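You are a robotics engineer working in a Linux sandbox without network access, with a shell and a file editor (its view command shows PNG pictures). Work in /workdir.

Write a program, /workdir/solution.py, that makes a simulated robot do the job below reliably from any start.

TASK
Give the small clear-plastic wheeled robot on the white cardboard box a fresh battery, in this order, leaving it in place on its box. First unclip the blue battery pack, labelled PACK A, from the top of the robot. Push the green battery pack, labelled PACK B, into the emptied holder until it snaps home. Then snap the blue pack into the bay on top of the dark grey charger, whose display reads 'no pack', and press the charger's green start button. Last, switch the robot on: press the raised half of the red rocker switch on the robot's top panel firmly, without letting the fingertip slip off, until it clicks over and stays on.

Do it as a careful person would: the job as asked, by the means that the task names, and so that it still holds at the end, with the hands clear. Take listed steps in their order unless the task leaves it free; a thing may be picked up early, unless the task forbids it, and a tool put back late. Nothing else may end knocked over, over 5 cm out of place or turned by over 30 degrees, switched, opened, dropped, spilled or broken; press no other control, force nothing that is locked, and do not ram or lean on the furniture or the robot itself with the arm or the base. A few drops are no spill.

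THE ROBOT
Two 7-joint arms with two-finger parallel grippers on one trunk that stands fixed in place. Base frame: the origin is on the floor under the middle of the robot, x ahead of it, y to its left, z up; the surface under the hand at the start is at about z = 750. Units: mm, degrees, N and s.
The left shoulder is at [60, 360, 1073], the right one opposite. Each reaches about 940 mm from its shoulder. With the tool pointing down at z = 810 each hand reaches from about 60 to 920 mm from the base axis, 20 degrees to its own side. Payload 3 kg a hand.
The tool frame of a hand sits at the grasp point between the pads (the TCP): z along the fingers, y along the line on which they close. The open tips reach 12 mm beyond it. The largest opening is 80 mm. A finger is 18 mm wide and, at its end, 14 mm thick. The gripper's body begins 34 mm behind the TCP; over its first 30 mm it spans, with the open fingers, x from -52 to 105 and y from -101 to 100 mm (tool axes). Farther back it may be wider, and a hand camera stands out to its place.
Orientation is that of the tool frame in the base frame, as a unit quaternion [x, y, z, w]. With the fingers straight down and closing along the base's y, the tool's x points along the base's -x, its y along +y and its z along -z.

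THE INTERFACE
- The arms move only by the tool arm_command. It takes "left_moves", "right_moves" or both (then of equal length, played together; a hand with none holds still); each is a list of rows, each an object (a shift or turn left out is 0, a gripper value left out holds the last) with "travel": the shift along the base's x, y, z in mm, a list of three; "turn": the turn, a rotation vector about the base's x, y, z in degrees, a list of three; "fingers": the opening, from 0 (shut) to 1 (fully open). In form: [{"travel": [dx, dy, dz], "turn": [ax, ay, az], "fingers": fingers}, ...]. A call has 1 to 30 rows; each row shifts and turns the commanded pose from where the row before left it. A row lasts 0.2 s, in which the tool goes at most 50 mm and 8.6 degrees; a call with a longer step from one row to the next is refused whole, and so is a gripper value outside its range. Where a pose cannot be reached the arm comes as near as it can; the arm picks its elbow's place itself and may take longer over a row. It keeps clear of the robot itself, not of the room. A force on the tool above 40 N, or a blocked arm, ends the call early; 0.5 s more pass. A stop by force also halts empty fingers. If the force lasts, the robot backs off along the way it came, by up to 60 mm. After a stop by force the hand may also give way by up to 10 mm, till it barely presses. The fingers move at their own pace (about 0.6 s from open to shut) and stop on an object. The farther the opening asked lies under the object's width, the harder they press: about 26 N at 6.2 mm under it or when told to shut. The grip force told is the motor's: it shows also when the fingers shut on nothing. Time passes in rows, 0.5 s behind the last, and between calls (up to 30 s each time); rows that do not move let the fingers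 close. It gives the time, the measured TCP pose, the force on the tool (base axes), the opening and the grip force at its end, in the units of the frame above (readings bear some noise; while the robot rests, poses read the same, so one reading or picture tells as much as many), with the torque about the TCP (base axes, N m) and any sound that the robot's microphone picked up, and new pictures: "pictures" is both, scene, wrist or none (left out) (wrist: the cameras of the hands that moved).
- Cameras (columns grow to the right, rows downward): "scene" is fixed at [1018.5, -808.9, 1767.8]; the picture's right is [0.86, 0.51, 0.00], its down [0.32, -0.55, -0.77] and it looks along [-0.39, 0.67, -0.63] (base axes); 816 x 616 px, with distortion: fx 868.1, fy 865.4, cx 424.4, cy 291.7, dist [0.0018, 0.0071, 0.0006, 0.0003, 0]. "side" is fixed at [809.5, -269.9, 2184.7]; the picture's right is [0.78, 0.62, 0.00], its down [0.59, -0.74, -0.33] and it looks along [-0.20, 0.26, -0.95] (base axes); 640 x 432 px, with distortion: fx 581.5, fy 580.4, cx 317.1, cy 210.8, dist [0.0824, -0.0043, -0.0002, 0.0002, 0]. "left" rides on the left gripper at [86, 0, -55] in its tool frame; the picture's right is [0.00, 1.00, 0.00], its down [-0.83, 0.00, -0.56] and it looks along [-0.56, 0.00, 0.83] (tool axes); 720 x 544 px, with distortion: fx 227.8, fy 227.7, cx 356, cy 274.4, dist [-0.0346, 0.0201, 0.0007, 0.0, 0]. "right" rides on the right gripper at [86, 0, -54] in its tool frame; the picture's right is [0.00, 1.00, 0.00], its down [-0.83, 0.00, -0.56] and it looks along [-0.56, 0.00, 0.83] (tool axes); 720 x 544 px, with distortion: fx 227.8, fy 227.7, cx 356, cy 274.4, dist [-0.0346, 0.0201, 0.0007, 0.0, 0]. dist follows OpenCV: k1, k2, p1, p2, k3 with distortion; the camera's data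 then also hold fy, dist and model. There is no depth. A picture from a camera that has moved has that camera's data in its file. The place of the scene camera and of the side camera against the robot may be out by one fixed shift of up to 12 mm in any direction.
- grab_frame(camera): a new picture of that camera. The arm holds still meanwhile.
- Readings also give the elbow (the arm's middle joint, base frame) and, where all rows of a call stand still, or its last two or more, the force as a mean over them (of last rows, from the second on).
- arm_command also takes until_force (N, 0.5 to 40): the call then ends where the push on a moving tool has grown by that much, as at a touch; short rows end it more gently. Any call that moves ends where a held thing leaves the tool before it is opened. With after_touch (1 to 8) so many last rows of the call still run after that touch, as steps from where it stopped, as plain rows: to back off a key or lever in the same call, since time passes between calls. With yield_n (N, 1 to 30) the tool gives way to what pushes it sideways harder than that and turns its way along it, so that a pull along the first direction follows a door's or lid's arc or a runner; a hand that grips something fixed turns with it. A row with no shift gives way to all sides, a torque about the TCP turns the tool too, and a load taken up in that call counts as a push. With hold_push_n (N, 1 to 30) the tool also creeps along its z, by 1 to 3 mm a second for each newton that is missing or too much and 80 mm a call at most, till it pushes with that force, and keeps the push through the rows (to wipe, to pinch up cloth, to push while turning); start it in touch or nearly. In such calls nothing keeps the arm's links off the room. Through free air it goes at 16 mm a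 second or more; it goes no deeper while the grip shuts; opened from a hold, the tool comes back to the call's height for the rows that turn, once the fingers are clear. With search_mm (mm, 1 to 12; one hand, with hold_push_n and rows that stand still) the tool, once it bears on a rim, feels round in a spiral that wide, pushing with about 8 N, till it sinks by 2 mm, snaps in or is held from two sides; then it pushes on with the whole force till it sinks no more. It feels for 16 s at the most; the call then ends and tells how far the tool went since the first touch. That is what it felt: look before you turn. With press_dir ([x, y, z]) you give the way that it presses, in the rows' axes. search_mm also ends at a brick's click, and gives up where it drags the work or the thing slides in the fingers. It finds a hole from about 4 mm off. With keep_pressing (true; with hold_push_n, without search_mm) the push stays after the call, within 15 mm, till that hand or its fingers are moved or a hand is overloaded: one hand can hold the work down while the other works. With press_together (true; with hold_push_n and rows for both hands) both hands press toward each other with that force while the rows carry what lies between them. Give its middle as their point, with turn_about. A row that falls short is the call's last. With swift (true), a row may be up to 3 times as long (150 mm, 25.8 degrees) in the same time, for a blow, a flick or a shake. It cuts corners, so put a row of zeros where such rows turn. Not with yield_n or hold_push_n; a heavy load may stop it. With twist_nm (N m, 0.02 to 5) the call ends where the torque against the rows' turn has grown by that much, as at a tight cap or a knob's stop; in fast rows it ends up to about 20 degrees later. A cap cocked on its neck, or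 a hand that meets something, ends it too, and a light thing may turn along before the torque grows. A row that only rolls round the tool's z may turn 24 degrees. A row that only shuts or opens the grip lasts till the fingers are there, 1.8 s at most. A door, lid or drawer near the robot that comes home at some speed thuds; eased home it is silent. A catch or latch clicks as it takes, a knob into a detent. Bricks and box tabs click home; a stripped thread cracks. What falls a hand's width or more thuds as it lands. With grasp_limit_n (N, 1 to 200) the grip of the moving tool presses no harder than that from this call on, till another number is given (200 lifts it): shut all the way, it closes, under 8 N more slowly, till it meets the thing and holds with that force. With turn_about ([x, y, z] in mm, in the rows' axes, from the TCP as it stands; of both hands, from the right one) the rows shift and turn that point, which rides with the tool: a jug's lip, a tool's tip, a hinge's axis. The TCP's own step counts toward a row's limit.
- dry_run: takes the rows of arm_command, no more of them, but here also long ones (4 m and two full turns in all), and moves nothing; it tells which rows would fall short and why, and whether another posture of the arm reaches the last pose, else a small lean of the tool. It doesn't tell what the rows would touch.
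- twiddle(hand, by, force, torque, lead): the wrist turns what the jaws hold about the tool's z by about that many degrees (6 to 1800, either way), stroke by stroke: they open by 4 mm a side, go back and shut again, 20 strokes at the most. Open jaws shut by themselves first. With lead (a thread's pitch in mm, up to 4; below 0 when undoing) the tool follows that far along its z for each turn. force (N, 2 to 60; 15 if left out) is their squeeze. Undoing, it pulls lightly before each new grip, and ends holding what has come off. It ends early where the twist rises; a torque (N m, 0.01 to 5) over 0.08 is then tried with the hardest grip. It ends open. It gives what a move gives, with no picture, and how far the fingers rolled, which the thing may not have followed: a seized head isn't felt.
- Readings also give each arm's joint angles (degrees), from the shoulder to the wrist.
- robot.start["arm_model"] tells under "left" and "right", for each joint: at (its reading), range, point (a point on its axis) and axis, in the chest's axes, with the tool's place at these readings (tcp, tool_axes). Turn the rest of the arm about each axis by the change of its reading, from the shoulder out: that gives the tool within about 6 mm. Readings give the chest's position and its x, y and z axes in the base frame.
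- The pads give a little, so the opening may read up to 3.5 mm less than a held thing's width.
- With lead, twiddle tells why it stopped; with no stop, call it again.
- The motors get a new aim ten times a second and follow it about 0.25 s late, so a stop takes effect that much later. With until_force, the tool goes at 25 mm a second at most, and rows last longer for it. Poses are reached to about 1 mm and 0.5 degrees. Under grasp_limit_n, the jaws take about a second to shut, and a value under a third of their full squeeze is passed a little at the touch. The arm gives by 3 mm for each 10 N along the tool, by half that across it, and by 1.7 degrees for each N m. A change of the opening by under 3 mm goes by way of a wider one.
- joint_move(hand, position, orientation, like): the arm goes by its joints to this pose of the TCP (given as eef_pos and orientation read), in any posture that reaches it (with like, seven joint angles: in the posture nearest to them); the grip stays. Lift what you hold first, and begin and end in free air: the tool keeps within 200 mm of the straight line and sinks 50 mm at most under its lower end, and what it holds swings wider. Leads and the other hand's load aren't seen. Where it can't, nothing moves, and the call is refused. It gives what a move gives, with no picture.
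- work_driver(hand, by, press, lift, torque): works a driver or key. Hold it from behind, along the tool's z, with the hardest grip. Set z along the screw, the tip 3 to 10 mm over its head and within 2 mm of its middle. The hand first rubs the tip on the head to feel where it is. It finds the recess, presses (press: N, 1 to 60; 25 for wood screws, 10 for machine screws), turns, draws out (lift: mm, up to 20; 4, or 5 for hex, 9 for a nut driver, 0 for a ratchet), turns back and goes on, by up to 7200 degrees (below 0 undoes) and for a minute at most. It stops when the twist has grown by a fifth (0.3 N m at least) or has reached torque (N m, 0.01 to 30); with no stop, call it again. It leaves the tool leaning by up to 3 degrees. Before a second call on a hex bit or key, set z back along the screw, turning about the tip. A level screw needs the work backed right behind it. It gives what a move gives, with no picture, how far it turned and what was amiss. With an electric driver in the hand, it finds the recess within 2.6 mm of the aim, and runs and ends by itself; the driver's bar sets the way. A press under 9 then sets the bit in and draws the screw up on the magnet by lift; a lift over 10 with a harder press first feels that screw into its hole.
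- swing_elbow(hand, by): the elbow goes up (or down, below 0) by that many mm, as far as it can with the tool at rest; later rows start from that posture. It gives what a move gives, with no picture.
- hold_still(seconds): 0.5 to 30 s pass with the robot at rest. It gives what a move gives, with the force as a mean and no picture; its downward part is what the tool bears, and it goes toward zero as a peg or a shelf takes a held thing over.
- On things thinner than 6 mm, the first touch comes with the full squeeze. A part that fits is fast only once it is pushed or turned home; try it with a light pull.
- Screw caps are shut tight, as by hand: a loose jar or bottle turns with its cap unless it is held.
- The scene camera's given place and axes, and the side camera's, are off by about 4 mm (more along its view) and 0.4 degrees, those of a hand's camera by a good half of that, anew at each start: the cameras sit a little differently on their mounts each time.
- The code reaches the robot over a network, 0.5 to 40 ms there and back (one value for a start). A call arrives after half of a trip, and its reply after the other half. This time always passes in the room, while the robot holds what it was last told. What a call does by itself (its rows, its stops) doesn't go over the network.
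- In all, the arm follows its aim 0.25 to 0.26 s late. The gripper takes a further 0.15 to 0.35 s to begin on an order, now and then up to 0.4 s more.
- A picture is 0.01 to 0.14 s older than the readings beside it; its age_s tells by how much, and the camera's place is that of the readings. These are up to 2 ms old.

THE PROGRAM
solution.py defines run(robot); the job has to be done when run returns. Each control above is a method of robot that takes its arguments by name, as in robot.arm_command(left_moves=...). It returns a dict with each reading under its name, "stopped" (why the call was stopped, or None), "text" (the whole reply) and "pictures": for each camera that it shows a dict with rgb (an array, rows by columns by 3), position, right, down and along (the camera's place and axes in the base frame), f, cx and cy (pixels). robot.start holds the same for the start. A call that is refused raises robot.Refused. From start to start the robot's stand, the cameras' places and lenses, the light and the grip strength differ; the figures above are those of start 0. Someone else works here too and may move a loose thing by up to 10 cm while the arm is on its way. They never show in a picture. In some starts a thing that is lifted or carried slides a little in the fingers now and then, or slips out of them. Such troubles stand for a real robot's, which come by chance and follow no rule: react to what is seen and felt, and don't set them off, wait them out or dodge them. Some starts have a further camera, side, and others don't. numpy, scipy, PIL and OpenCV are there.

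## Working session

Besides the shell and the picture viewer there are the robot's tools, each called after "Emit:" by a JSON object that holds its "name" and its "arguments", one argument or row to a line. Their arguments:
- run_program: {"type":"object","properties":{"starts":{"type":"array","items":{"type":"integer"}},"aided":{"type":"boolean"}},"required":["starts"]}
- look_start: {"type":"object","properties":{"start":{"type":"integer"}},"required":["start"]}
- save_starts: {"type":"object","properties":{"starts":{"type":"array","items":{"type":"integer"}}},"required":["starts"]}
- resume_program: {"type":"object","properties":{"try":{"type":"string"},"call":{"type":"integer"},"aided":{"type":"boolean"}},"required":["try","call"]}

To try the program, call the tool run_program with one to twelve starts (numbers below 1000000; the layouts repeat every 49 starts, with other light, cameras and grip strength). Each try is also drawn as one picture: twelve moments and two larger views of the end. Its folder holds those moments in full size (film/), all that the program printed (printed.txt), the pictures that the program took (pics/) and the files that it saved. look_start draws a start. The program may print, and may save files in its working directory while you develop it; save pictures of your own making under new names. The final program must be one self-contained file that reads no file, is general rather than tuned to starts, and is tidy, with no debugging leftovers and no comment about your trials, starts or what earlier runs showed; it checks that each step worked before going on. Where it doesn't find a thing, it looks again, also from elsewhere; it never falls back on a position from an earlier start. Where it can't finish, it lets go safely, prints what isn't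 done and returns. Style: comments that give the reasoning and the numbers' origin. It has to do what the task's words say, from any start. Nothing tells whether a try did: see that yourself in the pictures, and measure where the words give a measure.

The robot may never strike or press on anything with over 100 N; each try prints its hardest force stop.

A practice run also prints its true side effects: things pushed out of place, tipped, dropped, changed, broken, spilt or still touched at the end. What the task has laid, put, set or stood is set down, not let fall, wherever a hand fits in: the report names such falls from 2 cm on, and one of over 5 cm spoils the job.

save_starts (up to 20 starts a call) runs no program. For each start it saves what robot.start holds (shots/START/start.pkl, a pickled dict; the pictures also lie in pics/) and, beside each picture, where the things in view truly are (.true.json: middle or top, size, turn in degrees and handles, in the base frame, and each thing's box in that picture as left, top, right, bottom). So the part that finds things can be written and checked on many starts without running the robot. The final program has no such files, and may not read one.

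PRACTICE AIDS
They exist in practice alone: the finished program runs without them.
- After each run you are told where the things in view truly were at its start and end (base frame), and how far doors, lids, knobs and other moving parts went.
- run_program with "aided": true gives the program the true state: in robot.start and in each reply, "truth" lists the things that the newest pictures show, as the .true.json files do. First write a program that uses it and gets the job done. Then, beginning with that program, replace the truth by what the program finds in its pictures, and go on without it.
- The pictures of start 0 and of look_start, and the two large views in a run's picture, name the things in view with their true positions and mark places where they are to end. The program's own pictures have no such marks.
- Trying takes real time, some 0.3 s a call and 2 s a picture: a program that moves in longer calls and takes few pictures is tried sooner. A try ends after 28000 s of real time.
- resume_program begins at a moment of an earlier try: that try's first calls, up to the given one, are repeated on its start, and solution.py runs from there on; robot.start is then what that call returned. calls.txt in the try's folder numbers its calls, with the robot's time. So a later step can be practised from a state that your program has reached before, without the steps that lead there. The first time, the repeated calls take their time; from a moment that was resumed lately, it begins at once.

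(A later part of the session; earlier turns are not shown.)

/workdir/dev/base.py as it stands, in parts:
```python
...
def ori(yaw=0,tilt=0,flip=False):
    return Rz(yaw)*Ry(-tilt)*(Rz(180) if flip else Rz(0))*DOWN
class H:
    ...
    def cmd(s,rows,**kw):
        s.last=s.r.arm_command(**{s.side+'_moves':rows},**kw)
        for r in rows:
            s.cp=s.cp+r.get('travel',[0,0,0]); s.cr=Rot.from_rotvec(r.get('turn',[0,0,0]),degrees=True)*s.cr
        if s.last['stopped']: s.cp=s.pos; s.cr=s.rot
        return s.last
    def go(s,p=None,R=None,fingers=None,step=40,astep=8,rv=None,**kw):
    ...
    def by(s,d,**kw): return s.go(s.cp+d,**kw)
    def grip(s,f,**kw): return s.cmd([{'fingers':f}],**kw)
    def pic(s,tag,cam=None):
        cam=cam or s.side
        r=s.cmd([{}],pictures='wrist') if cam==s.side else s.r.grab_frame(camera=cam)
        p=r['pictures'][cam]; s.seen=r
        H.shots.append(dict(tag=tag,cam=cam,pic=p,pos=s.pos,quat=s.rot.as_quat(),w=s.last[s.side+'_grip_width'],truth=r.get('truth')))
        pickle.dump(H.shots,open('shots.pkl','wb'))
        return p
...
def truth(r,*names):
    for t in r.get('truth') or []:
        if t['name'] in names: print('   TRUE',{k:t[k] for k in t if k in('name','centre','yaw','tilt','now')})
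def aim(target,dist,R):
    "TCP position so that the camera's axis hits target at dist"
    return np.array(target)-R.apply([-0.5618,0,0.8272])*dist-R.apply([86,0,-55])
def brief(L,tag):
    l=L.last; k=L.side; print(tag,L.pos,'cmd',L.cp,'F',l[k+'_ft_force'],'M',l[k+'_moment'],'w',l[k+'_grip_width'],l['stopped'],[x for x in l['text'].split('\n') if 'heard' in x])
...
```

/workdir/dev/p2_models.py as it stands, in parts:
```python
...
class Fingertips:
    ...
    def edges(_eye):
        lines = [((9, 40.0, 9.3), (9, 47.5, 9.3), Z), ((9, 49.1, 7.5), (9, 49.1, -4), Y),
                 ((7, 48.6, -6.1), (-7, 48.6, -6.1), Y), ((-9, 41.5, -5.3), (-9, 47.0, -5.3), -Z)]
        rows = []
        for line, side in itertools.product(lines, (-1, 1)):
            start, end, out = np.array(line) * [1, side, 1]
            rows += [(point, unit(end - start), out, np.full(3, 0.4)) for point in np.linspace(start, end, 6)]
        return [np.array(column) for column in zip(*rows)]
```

View /tmp/v/a.png

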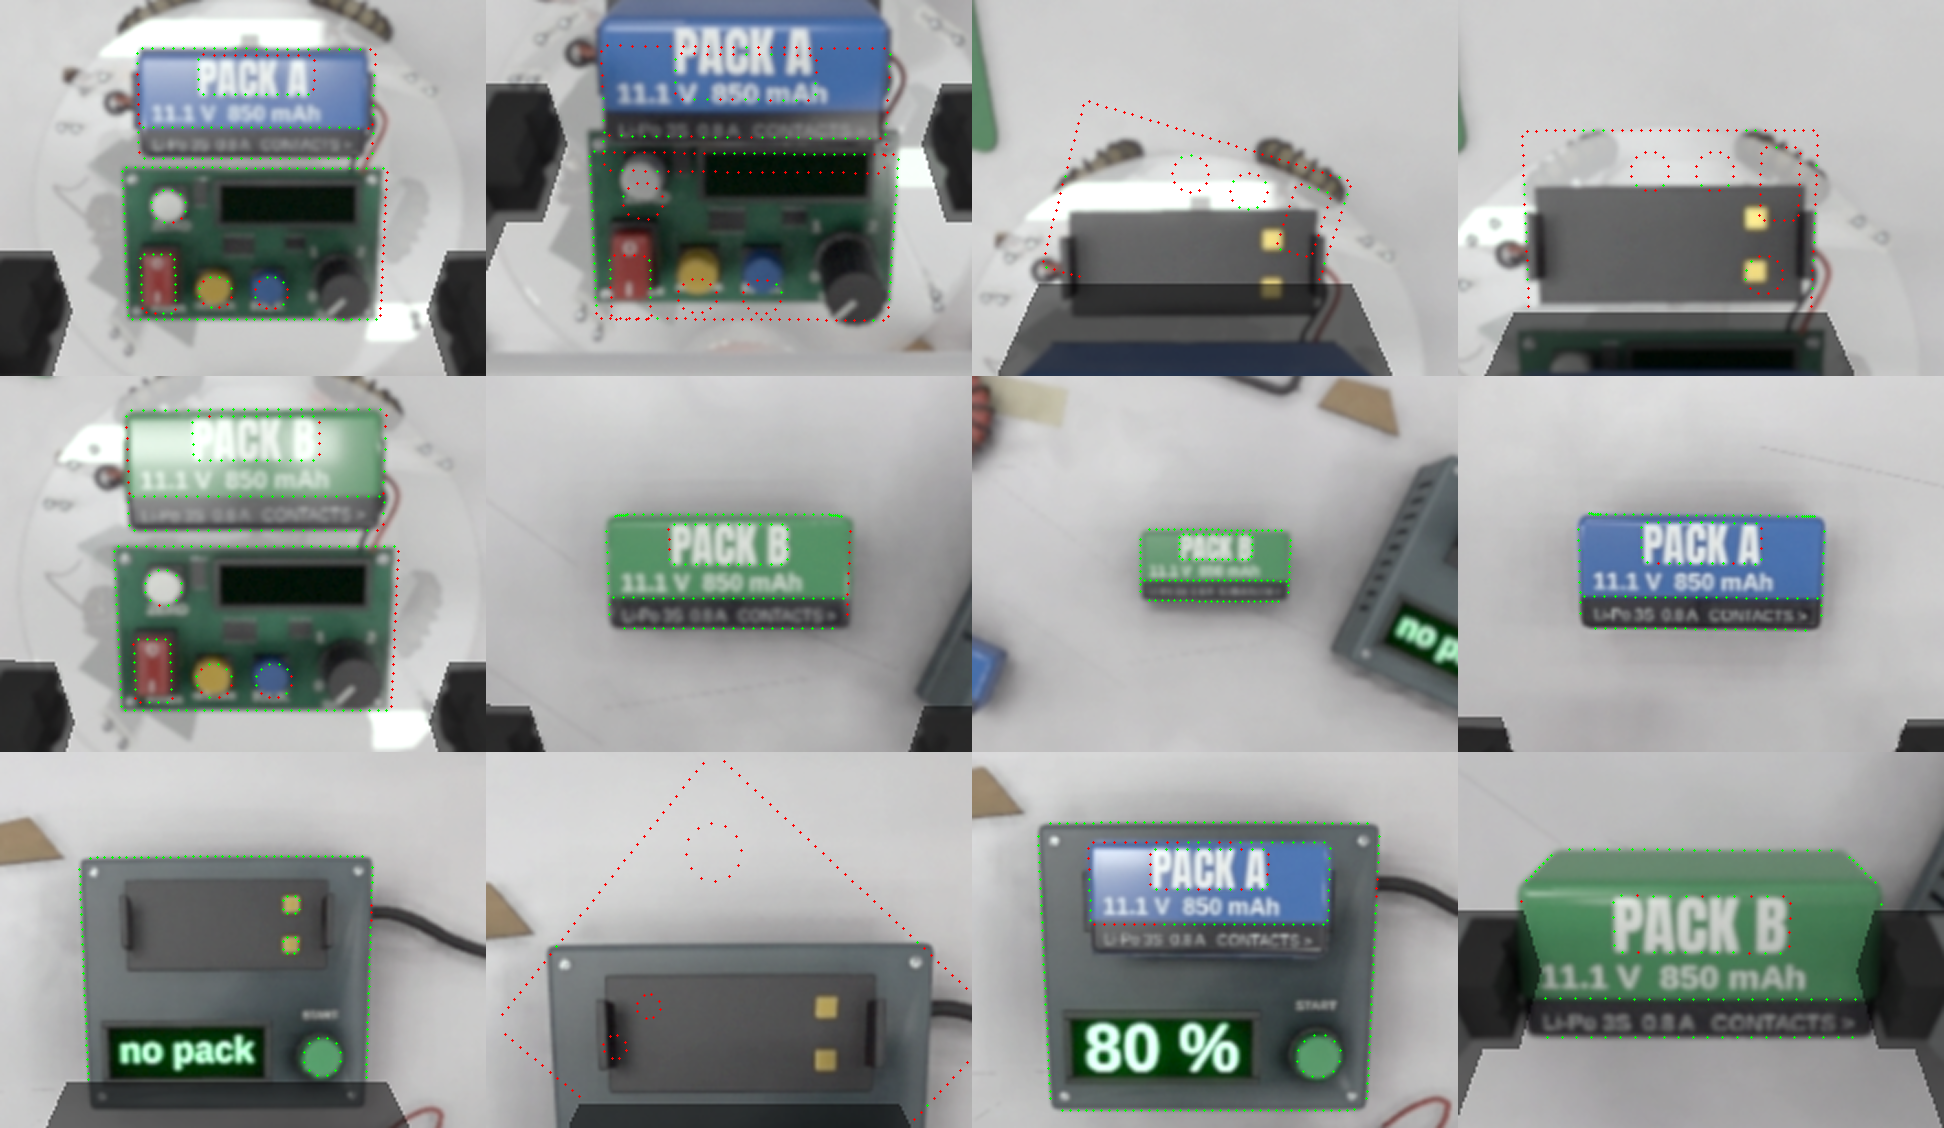

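```bash
cd /workdir; python3 - <<'E'
s=open('dev/p2_models.py').read()
s=s.replace("""[((9, 40.0, 9.3), (9, 47.5, 9.3), Z), ((9, 49.1, 7.5), (9, 49.1, -4), Y),
                 ((7, 48.6, -6.1), (-7, 48.6, -6.1), Y), ((-9, 41.5, -5.3), (-9, 47.0, -5.3), -Z)]""","""[((9, 40.0, 9.25), (9, 47.5, 9.25), Z), ((9, 49.25, 7.5), (9, 49.3, -4), Y),
                 ((7, 48.1, -6.1), (-7, 48.1, -6.1), Y), ((-9, 41.5, -5.35), (-9, 47.0, -5.35), -Z)]""")
open('dev/p2_models.py','w').write(s)
E
cat dev/p1_geom.py dev/p2_models.py dev/p3_vision.py > dev/seeing.py
cat dev/base.py > solution.py; cat >> solution.py <<'E'
def run(robot):
    L=H(robot,'left'); R=H(robot,'right')
    T={t['name']:np.array(t['centre']) for t in robot.start['truth']}
    off=T['wheeled chassis']-[781,288,857]
    A=np.array([824,281.5,943.])+off; C=np.array([570,-200,787.])+off; B=np.array([525,-65,776.])+off
    o=ori(0,26,True)
    r=robot.dry_run(left_moves=[{'travel':[600,0,-200]}]); print({k:v for k,v in r.items() if k!='pictures'})
    r=robot.dry_run(left_moves=[{'travel':[0,0,-100],'turn':[0,0,-180]},{'turn':[0,0,-90]}]); print({k:v for k,v in r.items() if k!='pictures'})
    r=robot.dry_run(left_moves=[{'travel':[0,0,-100]}]); print({k:v for k,v in r.items() if k!='pictures'})
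    L.pic('L_f0'); R.pic('R_f0')
    R.go(R.cp,rv=[0,0,180],astep=20); R.go([480,-200,1150],o); R.pic('R_over')
    for i,(yaw,tilt,d) in enumerate([(0,26,200),(0,26,140),(0,0,170),(-90,10,170),(-180,0,170),(-180,20,170)]):
        q=ori(yaw,tilt,True); R.go(aim(C,d,q),q); R.cmd([{}]); R.pic('C%d'%i)
    R.go([480,-300,1000],ori(-90,0,True)); R.go([450,-420,1100],o)
    L.go(L.cp,rv=[0,0,-180],astep=20); L.go([600,250,1180],o); L.pic('L_over')
    for i,(yaw,tilt,d) in enumerate([(24,26,200),(24,26,140),(24,5,160),(100,10,160)]):
        q=ori(yaw,tilt,True); L.go(aim(B,d,q),q); L.cmd([{}]); L.pic('B%d'%i)
    L.go([600,150,1100],o)
    for i,(dx,dy,d) in enumerate([(-30,0,200),(-30,0,150),(-70,0,150),(-30,50,150),(-30,-50,150),(0,0,140)]):
        L.go(aim(A+[dx,dy,0],d,o),o); L.cmd([{}]); L.pic('A%d'%i)
    if off[0]==0:
        for i,yaw in enumerate([0,90,180]):
            q=ori(yaw,0,True); L.go(aim(A+[-30,0,0],180,q),q); L.cmd([{}]); L.pic('A%d'%(i+6))
        L.go(None,ori(90,0,True))
    G=A+[-4,0,3]
    L.go(G+[0,0,40],o); L.go(G+[0,0,20],o,step=10); L.go(G,o,step=5,until_force=4); L.pic('open'); L.grip(0); L.by([0,0,25],step=3); brief(L,'pull')
    for i,d in enumerate([[-45,0,35],[-70,0,50],[-90,0,60],[-100,30,60],[-70,0,90]]):
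        L.go(G+d,o,step=20); L.cmd([{}]); L.pic('E%d'%i)
    L.go(G+[0,0,30],o); L.go(G+[0,0,16],o,step=10)
    L.go(G-[0,0,3],o,step=2,until_force=8); brief(L,'in1')
    L.by([0,0,-15],step=2,until_force=20); brief(L,'in2'); L.pic('in'); brief(L,'after'); truth(L.seen,'battery pack','wheeled chassis')
    L.grip(1); L.by([-20,0,50])
E
```

```text
(no output)
```

Emit:
{"name": "run_program", "arguments": {
  "starts": [5,10,2,8],
  "aided": true
}}

```text
start 5: the program ran to its end; ended at 117 s after 100 calls; force stops 0; side effects: none; picture: runs/008_start5/film.png
truly, at the start (base frame, mm): wheeled chassis middle [781.0, 288.0, 857.0], turned -90.0 degrees; pack charger middle [562.0, -200.0, 774.0], turned -90.0 degrees; charger start button middle [533.0, -239.0, 785.0], slid to -0.0 (shut 0.0, open 2.0); chassis power switch middle [758.0, 316.0, 924.0], turned to -12.0 degrees (shut -12.0, open 12.0); roller button middle [754.0, 296.0, 922.0], slid to -0.0 (shut 0.0, open 2.0); speed dial middle [757.0, 250.0, 928.0], turned to 0.0 degrees (shut 0.0, open 270.0); kick button middle [754.0, 276.0, 922.0], slid to -0.0 (shut 0.0, open 2.0)
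truly, at the end (base frame, mm): wheeled chassis middle [782.0, 288.0, 857.0], turned -90.0 degrees; pack charger middle [562.0, -200.0, 774.0], turned -90.0 degrees; charger start button middle [533.0, -239.0, 785.0], slid to -0.0 (shut 0.0, open 2.0); chassis power switch middle [759.0, 316.0, 924.0], turned to -12.0 degrees (shut -12.0, open 12.0); battery pack middle [825.0, 282.0, 930.0], turned -90.0 degrees; zero button middle [787.0, 312.0, 922.0], slid to -0.0 (shut 0.0, open 2.0); speed dial middle [758.0, 250.0, 928.0], turned to 0.0 degrees (shut 0.0, open 270.0); kick button middle [755.0, 276.0, 922.0], slid to -0.0 (shut 0.0, open 2.0); roller button middle [755.0, 296.0, 922.0], slid to -0.0 (shut 0.0, open 2.0); wooden gear middle [708.0, 331.0, 837.0], turned to -0.0 degrees (shut 0.0, open 360.0); dribbler roller middle [711.0, 279.0, 828.0], turned to 0.0 degrees (shut 0.0, open 360.0); third spoked wheel middle [861.0, 334.0, 806.0], turned to -0.0 degrees (shut 0.0, open 360.0); kicker plate middle [725.0, 280.0, 802.0], slid to -0.0 (shut 0.0, open 12.0); fourth spoked wheel middle [861.0, 227.0, 806.0], turned to 0.0 degrees (shut 0.0, open 360.0); mailer box lid middle [760.0, 281.0, 782.0], turned to -0.0 degrees (shut 0.0, open 170.0); second spoked wheel middle [739.0, 194.0, 806.0], turned to 0.0 degrees (shut 0.0, open 360.0)
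truly, parts that move: charger start button slides from 0 (shut) to 2 (open) mm: -0 at the start, -0 to -0 on the way, -0 at the end; chassis power switch turns from -12 (shut) to 12 (open) degrees: -12 at the start, -12 to -12 on the way, -12 at the end; roller button slides from 0 (shut) to 2 (open) mm: -0 at the start, -0 to -0 on the way, -0 at the end; speed dial turns from 0 (shut) to 270 (open) degrees: 0 at the start, 0 to 0 on the way, 0 at the end; kick button slides from 0 (shut) to 2 (open) mm: -0 at the start, -0 to -0 on the way, -0 at the end; zero button slides from 0 (shut) to 2 (open) mm: -0 at the start, -0 to -0 on the way, -0 at the end; wooden gear turns from 0 (shut) to 360 (open) degrees: 0 at the start, 0 to 0 on the way, -0 at the end; dribbler roller turns from 0 (shut) to 360 (open) degrees: -0 at the start, -0 to -0 on the way, 0 at the end
.0], 'now': -0.0, 'shut_open': [0.0, 2.0]}, {'name': 'speed dial', 'centre': [757.0, 250.0, 928.0], 'moves': 'turns', 'axis': [0.0, 0.0, -1.0], 'pivot': [757.0, 250.0, 920.0], 'now': 0.0, 'shut_open': [0.0, 270.0]}, {'name': 'kick button', 'centre': [754.0, 276.0, 922.0], 'handles': [[754.0, 276.0, 925.0]], 'moves': 'slides', 'axis': [0.0, 0.0, -1.0], 'now': -0.0, 'shut_open': [0.0, 2.0]}]}
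{'stopped': None, 'text': 'every row is in reach', 'every row is in reach': '', 'truth': [{'name': 'wheeled chassis', 'centre': [781.0, 288.0, 857.0], 'size': [185.0, 174.0, 141.0], 'yaw': -90.0, 'tilt': 0, 'foot_top_z': [787.0, 928.0]}, {'name': 'pack charger', 'centre': [562.0, -200.0, 774.0], 'size': [120.0, 105.0, 48.0], 'yaw': -90.0, 'tilt': 0, 'foot_top_z': [750.0, 798.0]}, {'name': 'charger start button', 'centre': [533.0, -239.0, 785.0], 'handles': [[533.0, -239.0, 791.0]], 'moves': 'slides', 'axis': [0.0, 0.0, -1.0], 'now': -0.0, 'shut_open': [0.0, 2.0]}, {'name': 'chassis power switch', 'centre': [758.0, 316.0, 924.0], 'handles': [[759.0, 316.0, 926.0]], 'moves': 'turns', 'axis': [0.0, -1.0, 0.0], 'pivot': [758.0, 316.0, 923.0], 'now': -12.0, 'shut_open': [-12.0, 12.0]}, {'name': 'roller button', 'centre': [754.0, 296.0, 922.0], 'handles': [[754.0, 296.0, 925.0]], 'moves': 'slides', 'axis': [0.0, 0.0, -1.0], 'now': -0.0, 'shut_open': [0.0, 2.0]}, {'name': 'speed dial', 'centre': [757.0, 250.0, 928.0], 'moves': 'turns', 'axis': [0.0, 0.0, -1.0], 'pivot': [757.0, 250.0, 920.0], 'now': 0.0, 'shut_open': [0.0, 270.0]}, {'name': 'kick button', 'centre': [754.0, 276.0, 922.0], 'handles': [[754.0, 276.0, 925.0]], 'moves': 'slides', 'axis': [0.0, 0.0, -1.0], 'now': -0.0, 'shut_open': [0.0, 2.0]}]}
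pull [817.9 282.3 971.1] cmd [820.  281.5 971. ] F [0.5, 0.2, -0.5] M [0.0, -0.05, 0.0] w 71.2 None ['heard: pop']
in1 [817.8 282.4 947. ] cmd [820.  281.5 943. ] F [1.6, 0.3, 4.0] M [0.06, -0.01, -0.04] w 71.2 None ['heard: snap']
in2 [818.6 282.3 946.7] cmd [818.6 282.3 946.7] F [-0.8, -0.3, 2.2] M [0.07, -0.1, -0.02] w 71.2 stopped in row 8 (left hand): the force on the tool changed by as much as was asked; the commanded pose now lies on the row's line, as far along as the tool got []
after [818.6 282.3 946.7] cmd [818.6 282.3 946.7] F [-0.5, -0.7, 2.5] M [0.11, -0.17, 0.01] w 71.2 None []
   TRUE {'name': 'wheeled chassis', 'centre': [782.0, 288.0, 857.0], 'yaw': -90.0, 'tilt': 0}
   TRUE {'name': 'battery pack', 'centre': [825.0, 282.0, 930.0], 'yaw': -90.0, 'tilt': 0}

start 10: the program ran to its end; ended at 117 s after 100 calls; force stops 0; side effects: none; picture: runs/008_start10/film.png
truly, at the start (base frame, mm): wheeled chassis middle [781.0, 288.0, 857.0], turned -90.0 degrees; pack charger middle [562.0, -200.0, 774.0], turned -90.0 degrees; charger start button middle [533.0, -239.0, 785.0], slid to -0.0 (shut 0.0, open 2.0); chassis power switch middle [758.0, 316.0, 924.0], turned to -12.0 degrees (shut -12.0, open 12.0); roller button middle [754.0, 296.0, 922.0], slid to -0.0 (shut 0.0, open 2.0); kick button middle [754.0, 276.0, 922.0], slid to -0.0 (shut 0.0, open 2.0); speed dial middle [757.0, 250.0, 928.0], turned to 0.0 degrees (shut 0.0, open 270.0); zero button middle [786.0, 312.0, 922.0], slid to -0.0 (shut 0.0, open 2.0); pack charger plug middle [690.0, -360.0, 835.0], turned -90.0 degrees; battery pack middle [824.0, 282.0, 930.0], turned -90.0 degrees
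truly, at the end (base frame, mm): wheeled chassis middle [782.0, 288.0, 857.0], turned -90.0 degrees; pack charger middle [562.0, -200.0, 774.0], turned -90.0 degrees; charger start button middle [533.0, -239.0, 785.0], slid to -0.0 (shut 0.0, open 2.0); chassis power switch middle [759.0, 316.0, 924.0], turned to -12.0 degrees (shut -12.0, open 12.0); battery pack middle [824.0, 282.0, 930.0], turned -90.0 degrees; zero button middle [786.0, 312.0, 922.0], slid to -0.0 (shut 0.0, open 2.0); speed dial middle [757.0, 250.0, 928.0], turned to 0.0 degrees (shut 0.0, open 270.0); kick button middle [754.0, 276.0, 922.0], slid to -0.0 (shut 0.0, open 2.0); roller button middle [754.0, 296.0, 922.0], slid to -0.0 (shut 0.0, open 2.0); wooden gear middle [708.0, 331.0, 837.0], turned to -0.0 degrees (shut 0.0, open 360.0); dribbler roller middle [710.0, 279.0, 828.0], turned to 0.0 degrees (shut 0.0, open 360.0); third spoked wheel middle [861.0, 333.0, 806.0], turned to 0.0 degrees (shut 0.0, open 360.0); fourth spoked wheel middle [861.0, 226.0, 806.0], turned to 0.0 degrees (shut 0.0, open 360.0); kicker plate middle [725.0, 280.0, 802.0], slid to -0.0 (shut 0.0, open 12.0); mailer box lid middle [760.0, 281.0, 782.0], turned to -0.0 degrees (shut 0.0, open 170.0); spoked wheel middle [730.0, 361.0, 806.0], turned to -0.0 degrees (shut 0.0, open 360.0)
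truly, parts that move: charger start button slides from 0 (shut) to 2 (open) mm: -0 at the start, -0 to -0 on the way, -0 at the end; chassis power switch turns from -12 (shut) to 12 (open) degrees: -12 at the start, -12 to -12 on the way, -12 at the end; roller button slides from 0 (shut) to 2 (open) mm: -0 at the start, -0 to -0 on the way, -0 at the end; kick button slides from 0 (shut) to 2 (open) mm: -0 at the start, -0 to -0 on the way, -0 at the end; speed dial turns from 0 (shut) to 270 (open) degrees: 0 at the start, 0 to 0 on the way, 0 at the end; zero button slides from 0 (shut) to 2 (open) mm: -0 at the start, -0 to -0 on the way, -0 at the end; heat dial turns from 0 (shut) to 270 (open) degrees: 135 at the start, 135 to 135 on the way, 135 at the end; wooden gear turns from 0 (shut) to 360 (open) degrees: 0 at the start, 0 to 0 on the way, -0 at the end
', 'truth': [{'name': 'wheeled chassis', 'centre': [781.0, 288.0, 857.0], 'size': [185.0, 174.0, 141.0], 'yaw': -90.0, 'tilt': 0, 'foot_top_z': [787.0, 928.0]}, {'name': 'pack charger', 'centre': [562.0, -200.0, 774.0], 'size': [120.0, 105.0, 48.0], 'yaw': -90.0, 'tilt': 0, 'foot_top_z': [750.0, 798.0]}, {'name': 'charger start button', 'centre': [533.0, -239.0, 785.0], 'handles': [[533.0, -239.0, 791.0]], 'moves': 'slides', 'axis': [0.0, 0.0, -1.0], 'now': -0.0, 'shut_open': [0.0, 2.0]}, {'name': 'chassis power switch', 'centre': [758.0, 316.0, 924.0], 'handles': [[759.0, 316.0, 926.0]], 'moves': 'turns', 'axis': [0.0, -1.0, 0.0], 'pivot': [758.0, 316.0, 923.0], 'now': -12.0, 'shut_open': [-12.0, 12.0]}, {'name': 'roller button', 'centre': [754.0, 296.0, 922.0], 'handles': [[754.0, 296.0, 925.0]], 'moves': 'slides', 'axis': [0.0, 0.0, -1.0], 'now': -0.0, 'shut_open': [0.0, 2.0]}, {'name': 'kick button', 'centre':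 [754.0, 276.0, 922.0], 'handles': [[754.0, 276.0, 925.0]], 'moves': 'slides', 'axis': [0.0, 0.0, -1.0], 'now': -0.0, 'shut_open': [0.0, 2.0]}, {'name': 'speed dial', 'centre': [757.0, 250.0, 928.0], 'moves': 'turns', 'axis': [0.0, 0.0, -1.0], 'pivot': [757.0, 250.0, 920.0], 'now': 0.0, 'shut_open': [0.0, 270.0]}, {'name': 'zero button', 'centre': [786.0, 312.0, 922.0], 'handles': [[786.0, 312.0, 925.0]], 'moves': 'slides', 'axis': [0.0, 0.0, -1.0], 'now': -0.0, 'shut_open': [0.0, 2.0]}, {'name': 'pack charger plug', 'centre': [690.0, -360.0, 835.0], 'size': [36.0, 40.0, 43.0], 'yaw': -90.0, 'tilt': 90, 'foot_top_z': [815.0, 855.0]}, {'name': 'battery pack', 'centre': [824.0, 282.0, 930.0], 'size': [72.0, 34.0, 26.0], 'yaw': -90.0, 'tilt': 0, 'foot_top_z': [917.0, 943.0]}]}
pull [818.2 282.4 972.7] cmd [820.  281.5 971. ] F [-0.2, 0.7, -1.2] M [0.03, 0.03, 0.02] w 71.7 None ['heard: pop']
in1 [817.8 281.8 945.4] cmd [820.  281.5 943. ] F [1.3, -0.5, 3.4] M [-0.01, 0.06, 0.04] w 71.7 None ['heard: snap']
in2 [818.5 281.9 945.4] cmd [818.5 281.9 945.4] F [-1.1, 0.1, 1.0] M [-0.02, -0.07, -0.06] w 71.7 stopped in row 8 (left hand): the force on the tool changed by as much as was asked; the commanded pose now lies on the row's line, as far along as the tool got []
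after [818.4 282.1 945.5] cmd [818.5 281.9 945.4] F [0.3, -0.9, 2.3] M [-0.06, -0.14, 0.08] w 71.7 None []
   TRUE {'name': 'wheeled chassis', 'centre': [782.0, 288.0, 857.0], 'yaw': -90.0, 'tilt': 0}
   TRUE {'name': 'battery pack', 'centre': [825.0, 282.0, 930.0], 'yaw': -90.0, 'tilt': 0}

start 2: the program ran to its end; ended at 101 s after 90 calls; force stops 0; side effects: none; picture: runs/008_start2/film.png
truly, at the start (base frame, mm): wheeled chassis middle [881.0, 288.0, 857.0], turned -90.0 degrees; pack charger middle [662.0, -200.0, 774.0], turned -90.0 degrees; charger start button middle [633.0, -239.0, 785.0], slid to -0.0 (shut 0.0, open 2.0); chassis power switch middle [858.0, 316.0, 924.0], turned to -12.0 degrees (shut -12.0, open 12.0); orange ball middle [625.0, 280.0, 785.0], turned -90.0 degrees; parts dish middle [625.0, 280.0, 767.0], turned -90.0 degrees
truly, at the end (base frame, mm): wheeled chassis middle [881.0, 287.0, 857.0], turned -90.0 degrees; pack charger middle [662.0, -200.0, 774.0], turned -90.0 degrees; charger start button middle [633.0, -239.0, 785.0], slid to -0.0 (shut 0.0, open 2.0); chassis power switch middle [859.0, 316.0, 924.0], turned to -12.0 degrees (shut -12.0, open 12.0); battery pack middle [924.0, 282.0, 930.0], turned -90.0 degrees; zero button middle [886.0, 312.0, 922.0], slid to -0.0 (shut 0.0, open 2.0); speed dial middle [857.0, 250.0, 928.0], turned to 0.0 degrees (shut 0.0, open 270.0); kick button middle [854.0, 276.0, 922.0], slid to -0.0 (shut 0.0, open 2.0); roller button middle [854.0, 296.0, 922.0], slid to -0.0 (shut 0.0, open 2.0); wooden gear middle [808.0, 331.0, 837.0], turned to -0.0 degrees (shut 0.0, open 360.0); dribbler roller middle [810.0, 279.0, 828.0], turned to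 0.0 degrees (shut 0.0, open 360.0); third spoked wheel middle [961.0, 333.0, 806.0], turned to 0.0 degrees (shut 0.0, open 360.0); fourth spoked wheel middle [961.0, 226.0, 806.0], turned to 0.0 degrees (shut 0.0, open 360.0); kicker plate middle [824.0, 280.0, 802.0], slid to -0.0 (shut 0.0, open 12.0); mailer box lid middle [860.0, 281.0, 782.0], turned to -0.0 degrees (shut 0.0, open 170.0); spoked wheel middle [830.0, 361.0, 806.0], turned to -0.0 degrees (shut 0.0, open 360.0)
truly, parts that move: charger start button slides from 0 (shut) to 2 (open) mm: -0 at the start, -0 to -0 on the way, -0 at the end; chassis power switch turns from -12 (shut) to 12 (open) degrees: -12 at the start, -12 to -12 on the way, -12 at the end; soldering switch turns from -12 (shut) to 12 (open) degrees: -12 at the start, -12 to -12 on the way, -12 at the end; speed dial turns from 0 (shut) to 270 (open) degrees: 0 at the start, 0 to 0 on the way, 0 at the end; kick button slides from 0 (shut) to 2 (open) mm: -0 at the start, -0 to -0 on the way, -0 at the end; roller button slides from 0 (shut) to 2 (open) mm: -0 at the start, -0 to -0 on the way, -0 at the end; zero button slides from 0 (shut) to 2 (open) mm: -0 at the start, -0 to -0 on the way, -0 at the end; wooden gear turns from 0 (shut) to 360 (open) degrees: 0 at the start, 0 to 0 on the way, -0 at the end
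 785.0], 'handles': [[633.0, -239.0, 791.0]], 'moves': 'slides', 'axis': [0.0, 0.0, -1.0], 'now': -0.0, 'shut_open': [0.0, 2.0]}, {'name': 'chassis power switch', 'centre': [858.0, 316.0, 924.0], 'handles': [[859.0, 316.0, 926.0]], 'moves': 'turns', 'axis': [0.0, -1.0, 0.0], 'pivot': [858.0, 316.0, 923.0], 'now': -12.0, 'shut_open': [-12.0, 12.0]}, {'name': 'orange ball', 'centre': [625.0, 280.0, 785.0], 'size': [43.0, 43.0, 43.0], 'yaw': -90.0, 'tilt': 0, 'foot_top_z': [764.0, 807.0]}, {'name': 'parts dish', 'centre': [625.0, 280.0, 767.0], 'size': [120.0, 117.0, 35.0], 'yaw': -90.0, 'tilt': 0, 'foot_top_z': [750.0, 785.0]}]}
{'stopped': None, 'text': 'every row is in reach', 'every row is in reach': '', 'truth': [{'name': 'wheeled chassis', 'centre': [881.0, 288.0, 857.0], 'size': [185.0, 174.0, 141.0], 'yaw': -90.0, 'tilt': 0, 'foot_top_z': [787.0, 928.0]}, {'name': 'pack charger', 'centre': [662.0, -200.0, 774.0], 'size': [120.0, 105.0, 48.0], 'yaw': -90.0, 'tilt': 0, 'foot_top_z': [750.0, 798.0]}, {'name': 'charger start button', 'centre': [633.0, -239.0, 785.0], 'handles': [[633.0, -239.0, 791.0]], 'moves': 'slides', 'axis': [0.0, 0.0, -1.0], 'now': -0.0, 'shut_open': [0.0, 2.0]}, {'name': 'chassis power switch', 'centre': [858.0, 316.0, 924.0], 'handles': [[859.0, 316.0, 926.0]], 'moves': 'turns', 'axis': [0.0, -1.0, 0.0], 'pivot': [858.0, 316.0, 923.0], 'now': -12.0, 'shut_open': [-12.0, 12.0]}, {'name': 'orange ball', 'centre': [625.0, 280.0, 785.0], 'size': [43.0, 43.0, 43.0], 'yaw': -90.0, 'tilt': 0, 'foot_top_z': [764.0, 807.0]}, {'name': 'parts dish', 'centre': [625.0, 280.0, 767.0], 'size': [120.0, 117.0, 35.0], 'yaw': -90.0, 'tilt': 0, 'foot_top_z': [750.0, 785.0]}]}
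pull [919.7 281.  970.6] cmd [920.  281.5 971. ] F [-0.3, 0.0, -0.7] M [0.02, 0.02, -0.03] w 71.5 None ['heard: pop']
in1 [919.6 281.7 945. ] cmd [920.  281.5 943. ] F [0.5, 0.4, 2.8] M [0.01, 0.07, -0.04] w 71.5 None ['heard: snap']
in2 [919.9 281.6 944.9] cmd [919.9 281.6 944.9] F [-1.0, -0.2, 1.7] M [-0.02, -0.03, -0.01] w 71.5 stopped in row 8 (left hand): the force on the tool changed by as much as was asked; the commanded pose now lies on the row's line, as far along as the tool got []
after [920.1 281.5 944.9] cmd [919.9 281.6 944.9] F [-0.1, 0.0, 0.9] M [-0.12, -0.2, -0.04] w 71.5 None []
   TRUE {'name': 'wheeled chassis', 'centre': [882.0, 287.0, 857.0], 'yaw': -90.0, 'tilt': 0}
   TRUE {'name': 'battery pack', 'centre': [925.0, 281.0, 930.0], 'yaw': -90.0, 'tilt': 0}

start 8: the program ran to its end; ended at 105 s after 90 calls; force stops 0; side effects: none; picture: runs/008_start8/film.png
truly, at the start (base frame, mm): wheeled chassis middle [831.0, 338.0, 857.0], turned -90.0 degrees; pack charger middle [612.0, -150.0, 774.0], turned -90.0 degrees; charger start button middle [583.0, -189.0, 785.0], slid to -0.0 (shut 0.0, open 2.0); chassis power switch middle [808.0, 366.0, 924.0], turned to -12.0 degrees (shut -12.0, open 12.0); orange ball middle [575.0, 330.0, 785.0], turned -90.0 degrees; wheel brush middle [570.0, 225.0, 767.0], turned -10.0 degrees; speed dial middle [807.0, 300.0, 928.0], turned to 0.0 degrees (shut 0.0, open 270.0)
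truly, at the end (base frame, mm): wheeled chassis middle [831.0, 338.0, 857.0], turned -90.0 degrees; pack charger middle [612.0, -150.0, 774.0], turned -90.0 degrees; charger start button middle [583.0, -189.0, 785.0], slid to -0.0 (shut 0.0, open 2.0); chassis power switch middle [808.0, 366.0, 924.0], turned to -12.0 degrees (shut -12.0, open 12.0); battery pack middle [874.0, 332.0, 930.0], turned -90.0 degrees; zero button middle [836.0, 362.0, 922.0], slid to -0.0 (shut 0.0, open 2.0); kick button middle [804.0, 326.0, 922.0], slid to -0.0 (shut 0.0, open 2.0); speed dial middle [807.0, 300.0, 928.0], turned to 0.0 degrees (shut 0.0, open 270.0); roller button middle [804.0, 346.0, 922.0], slid to -0.0 (shut 0.0, open 2.0); dribbler roller middle [760.0, 329.0, 828.0], turned to 0.0 degrees (shut 0.0, open 360.0); third spoked wheel middle [910.0, 384.0, 806.0], turned to -0.0 degrees (shut 0.0, open 360.0); fourth spoked wheel middle [910.0, 276.0, 806.0], turned to 0.0 degrees (shut 0.0, open 360.0); mailer box lid middle [810.0, 331.0, 782.0], turned to -0.0 degrees (shut 0.0, open 170.0); second spoked wheel middle [788.0, 244.0, 806.0], turned to 0.0 degrees (shut 0.0, open 360.0); mailer box middle [821.0, 331.0, 767.0], turned -90.0 degrees; orange ball middle [575.0, 330.0, 785.0], turned -90.0 degrees
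truly, parts that move: charger start button slides from 0 (shut) to 2 (open) mm: -0 at the start, -0 to -0 on the way, -0 at the end; chassis power switch turns from -12 (shut) to 12 (open) degrees: -12 at the start, -12 to -12 on the way, -12 at the end; speed dial turns from 0 (shut) to 270 (open) degrees: 0 at the start, 0 to 0 on the way, 0 at the end; soldering switch turns from -12 (shut) to 12 (open) degrees: -12 at the start, -12 to -12 on the way, -12 at the end; kick button slides from 0 (shut) to 2 (open) mm: -0 at the start, -0 to -0 on the way, -0 at the end; roller button slides from 0 (shut) to 2 (open) mm: -0 at the start, -0 to -0 on the way, -0 at the end; zero button slides from 0 (shut) to 2 (open) mm: -0 at the start, -0 to -0 on the way, -0 at the end; dribbler roller turns from 0 (shut) to 360 (open) degrees: -0 at the start, -0 to -0 on the way, 0 at the end
, 12.0]}, {'name': 'orange ball', 'centre': [575.0, 330.0, 785.0], 'size': [43.0, 43.0, 43.0], 'yaw': -90.0, 'tilt': 0, 'foot_top_z': [764.0, 807.0]}, {'name': 'wheel brush', 'centre': [570.0, 225.0, 767.0], 'size': [95.0, 36.0, 34.0], 'yaw': -10.0, 'tilt': 0, 'foot_top_z': [750.0, 784.0]}, {'name': 'speed dial', 'centre': [807.0, 300.0, 928.0], 'moves': 'turns', 'axis': [0.0, 0.0, -1.0], 'pivot': [807.0, 300.0, 920.0], 'now': 0.0, 'shut_open': [0.0, 270.0]}]}
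{'stopped': None, 'text': 'every row is in reach', 'every row is in reach': '', 'truth': [{'name': 'wheeled chassis', 'centre': [831.0, 338.0, 857.0], 'size': [185.0, 174.0, 141.0], 'yaw': -90.0, 'tilt': 0, 'foot_top_z': [787.0, 928.0]}, {'name': 'pack charger', 'centre': [612.0, -150.0, 774.0], 'size': [120.0, 105.0, 48.0], 'yaw': -90.0, 'tilt': 0, 'foot_top_z': [750.0, 798.0]}, {'name': 'charger start button', 'centre': [583.0, -189.0, 785.0], 'handles': [[583.0, -189.0, 791.0]], 'moves': 'slides', 'axis': [0.0, 0.0, -1.0], 'now': -0.0, 'shut_open': [0.0, 2.0]}, {'name': 'chassis power switch', 'centre': [808.0, 366.0, 924.0], 'handles': [[809.0, 366.0, 926.0]], 'moves': 'turns', 'axis': [0.0, -1.0, 0.0], 'pivot': [808.0, 366.0, 923.0], 'now': -12.0, 'shut_open': [-12.0, 12.0]}, {'name': 'orange ball', 'centre': [575.0, 330.0, 785.0], 'size': [43.0, 43.0, 43.0], 'yaw': -90.0, 'tilt': 0, 'foot_top_z': [764.0, 807.0]}, {'name': 'wheel brush', 'centre': [570.0, 225.0, 767.0], 'size': [95.0, 36.0, 34.0], 'yaw': -10.0, 'tilt': 0, 'foot_top_z': [750.0, 784.0]}, {'name': 'speed dial', 'centre': [807.0, 300.0, 928.0], 'moves': 'turns', 'axis': [0.0, 0.0, -1.0], 'pivot': [807.0, 300.0, 920.0], 'now': 0.0, 'shut_open': [0.0, 270.0]}]}
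pull [870.  332.7 970.4] cmd [870.  331.5 971. ] F [-1.7, -0.5, -0.5] M [0.01, 0.01, 0.02] w 71.3 None ['heard: pop']
in1 [869.8 331.7 945.3] cmd [870.  331.5 943. ] F [1.4, 1.2, 2.9] M [0.04, 0.04, -0.03] w 71.3 None ['heard: snap']
in2 [870.3 331.7 945.2] cmd [870.3 331.7 945.2] F [-1.1, -0.1, 2.2] M [0.0, -0.13, -0.03] w 71.3 stopped in row 8 (left hand): the force on the tool changed by as much as was asked; the commanded pose now lies on the row's line, as far along as the tool got []
after [869.9 331.6 945.3] cmd [870.3 331.7 945.2] F [1.5, -0.1, 2.0] M [-0.01, -0.17, -0.05] w 71.3 None []
   TRUE {'name': 'wheeled chassis', 'centre': [831.0, 338.0, 857.0], 'yaw': -90.0, 'tilt': 0}
   TRUE {'name': 'battery pack', 'centre': [874.0, 332.0, 930.0], 'yaw': -90.0, 'tilt': 0}
```

```bash
cd /workdir; ls; ls dev runs; wc -l dev/*.py solution.py; nproc; free -g
```

```text
dev
pics
runs
shots
solution.py
start0
dev:
base.py
dbg.py
p0.py
p1_geom.py
p2_models.py
p3_vision.py
seeing.py
vis.py

runs:
003_start0
004_start1
005_start1
006_start1
007_start1
008_start10
008_start2
008_start5
008_start8
   59 dev/base.py
   13 dev/dbg.py
   60 dev/p0.py
   59 dev/p1_geom.py
  171 dev/p2_models.py
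  155 dev/p3_vision.py
  385 dev/seeing.py
   32 dev/vis.py
   91 solution.py
 1025 total
2
               total        used        free      shared  buff/cache   available
Mem:               3           0           3           0           0           3
Swap:              0           0           0
```

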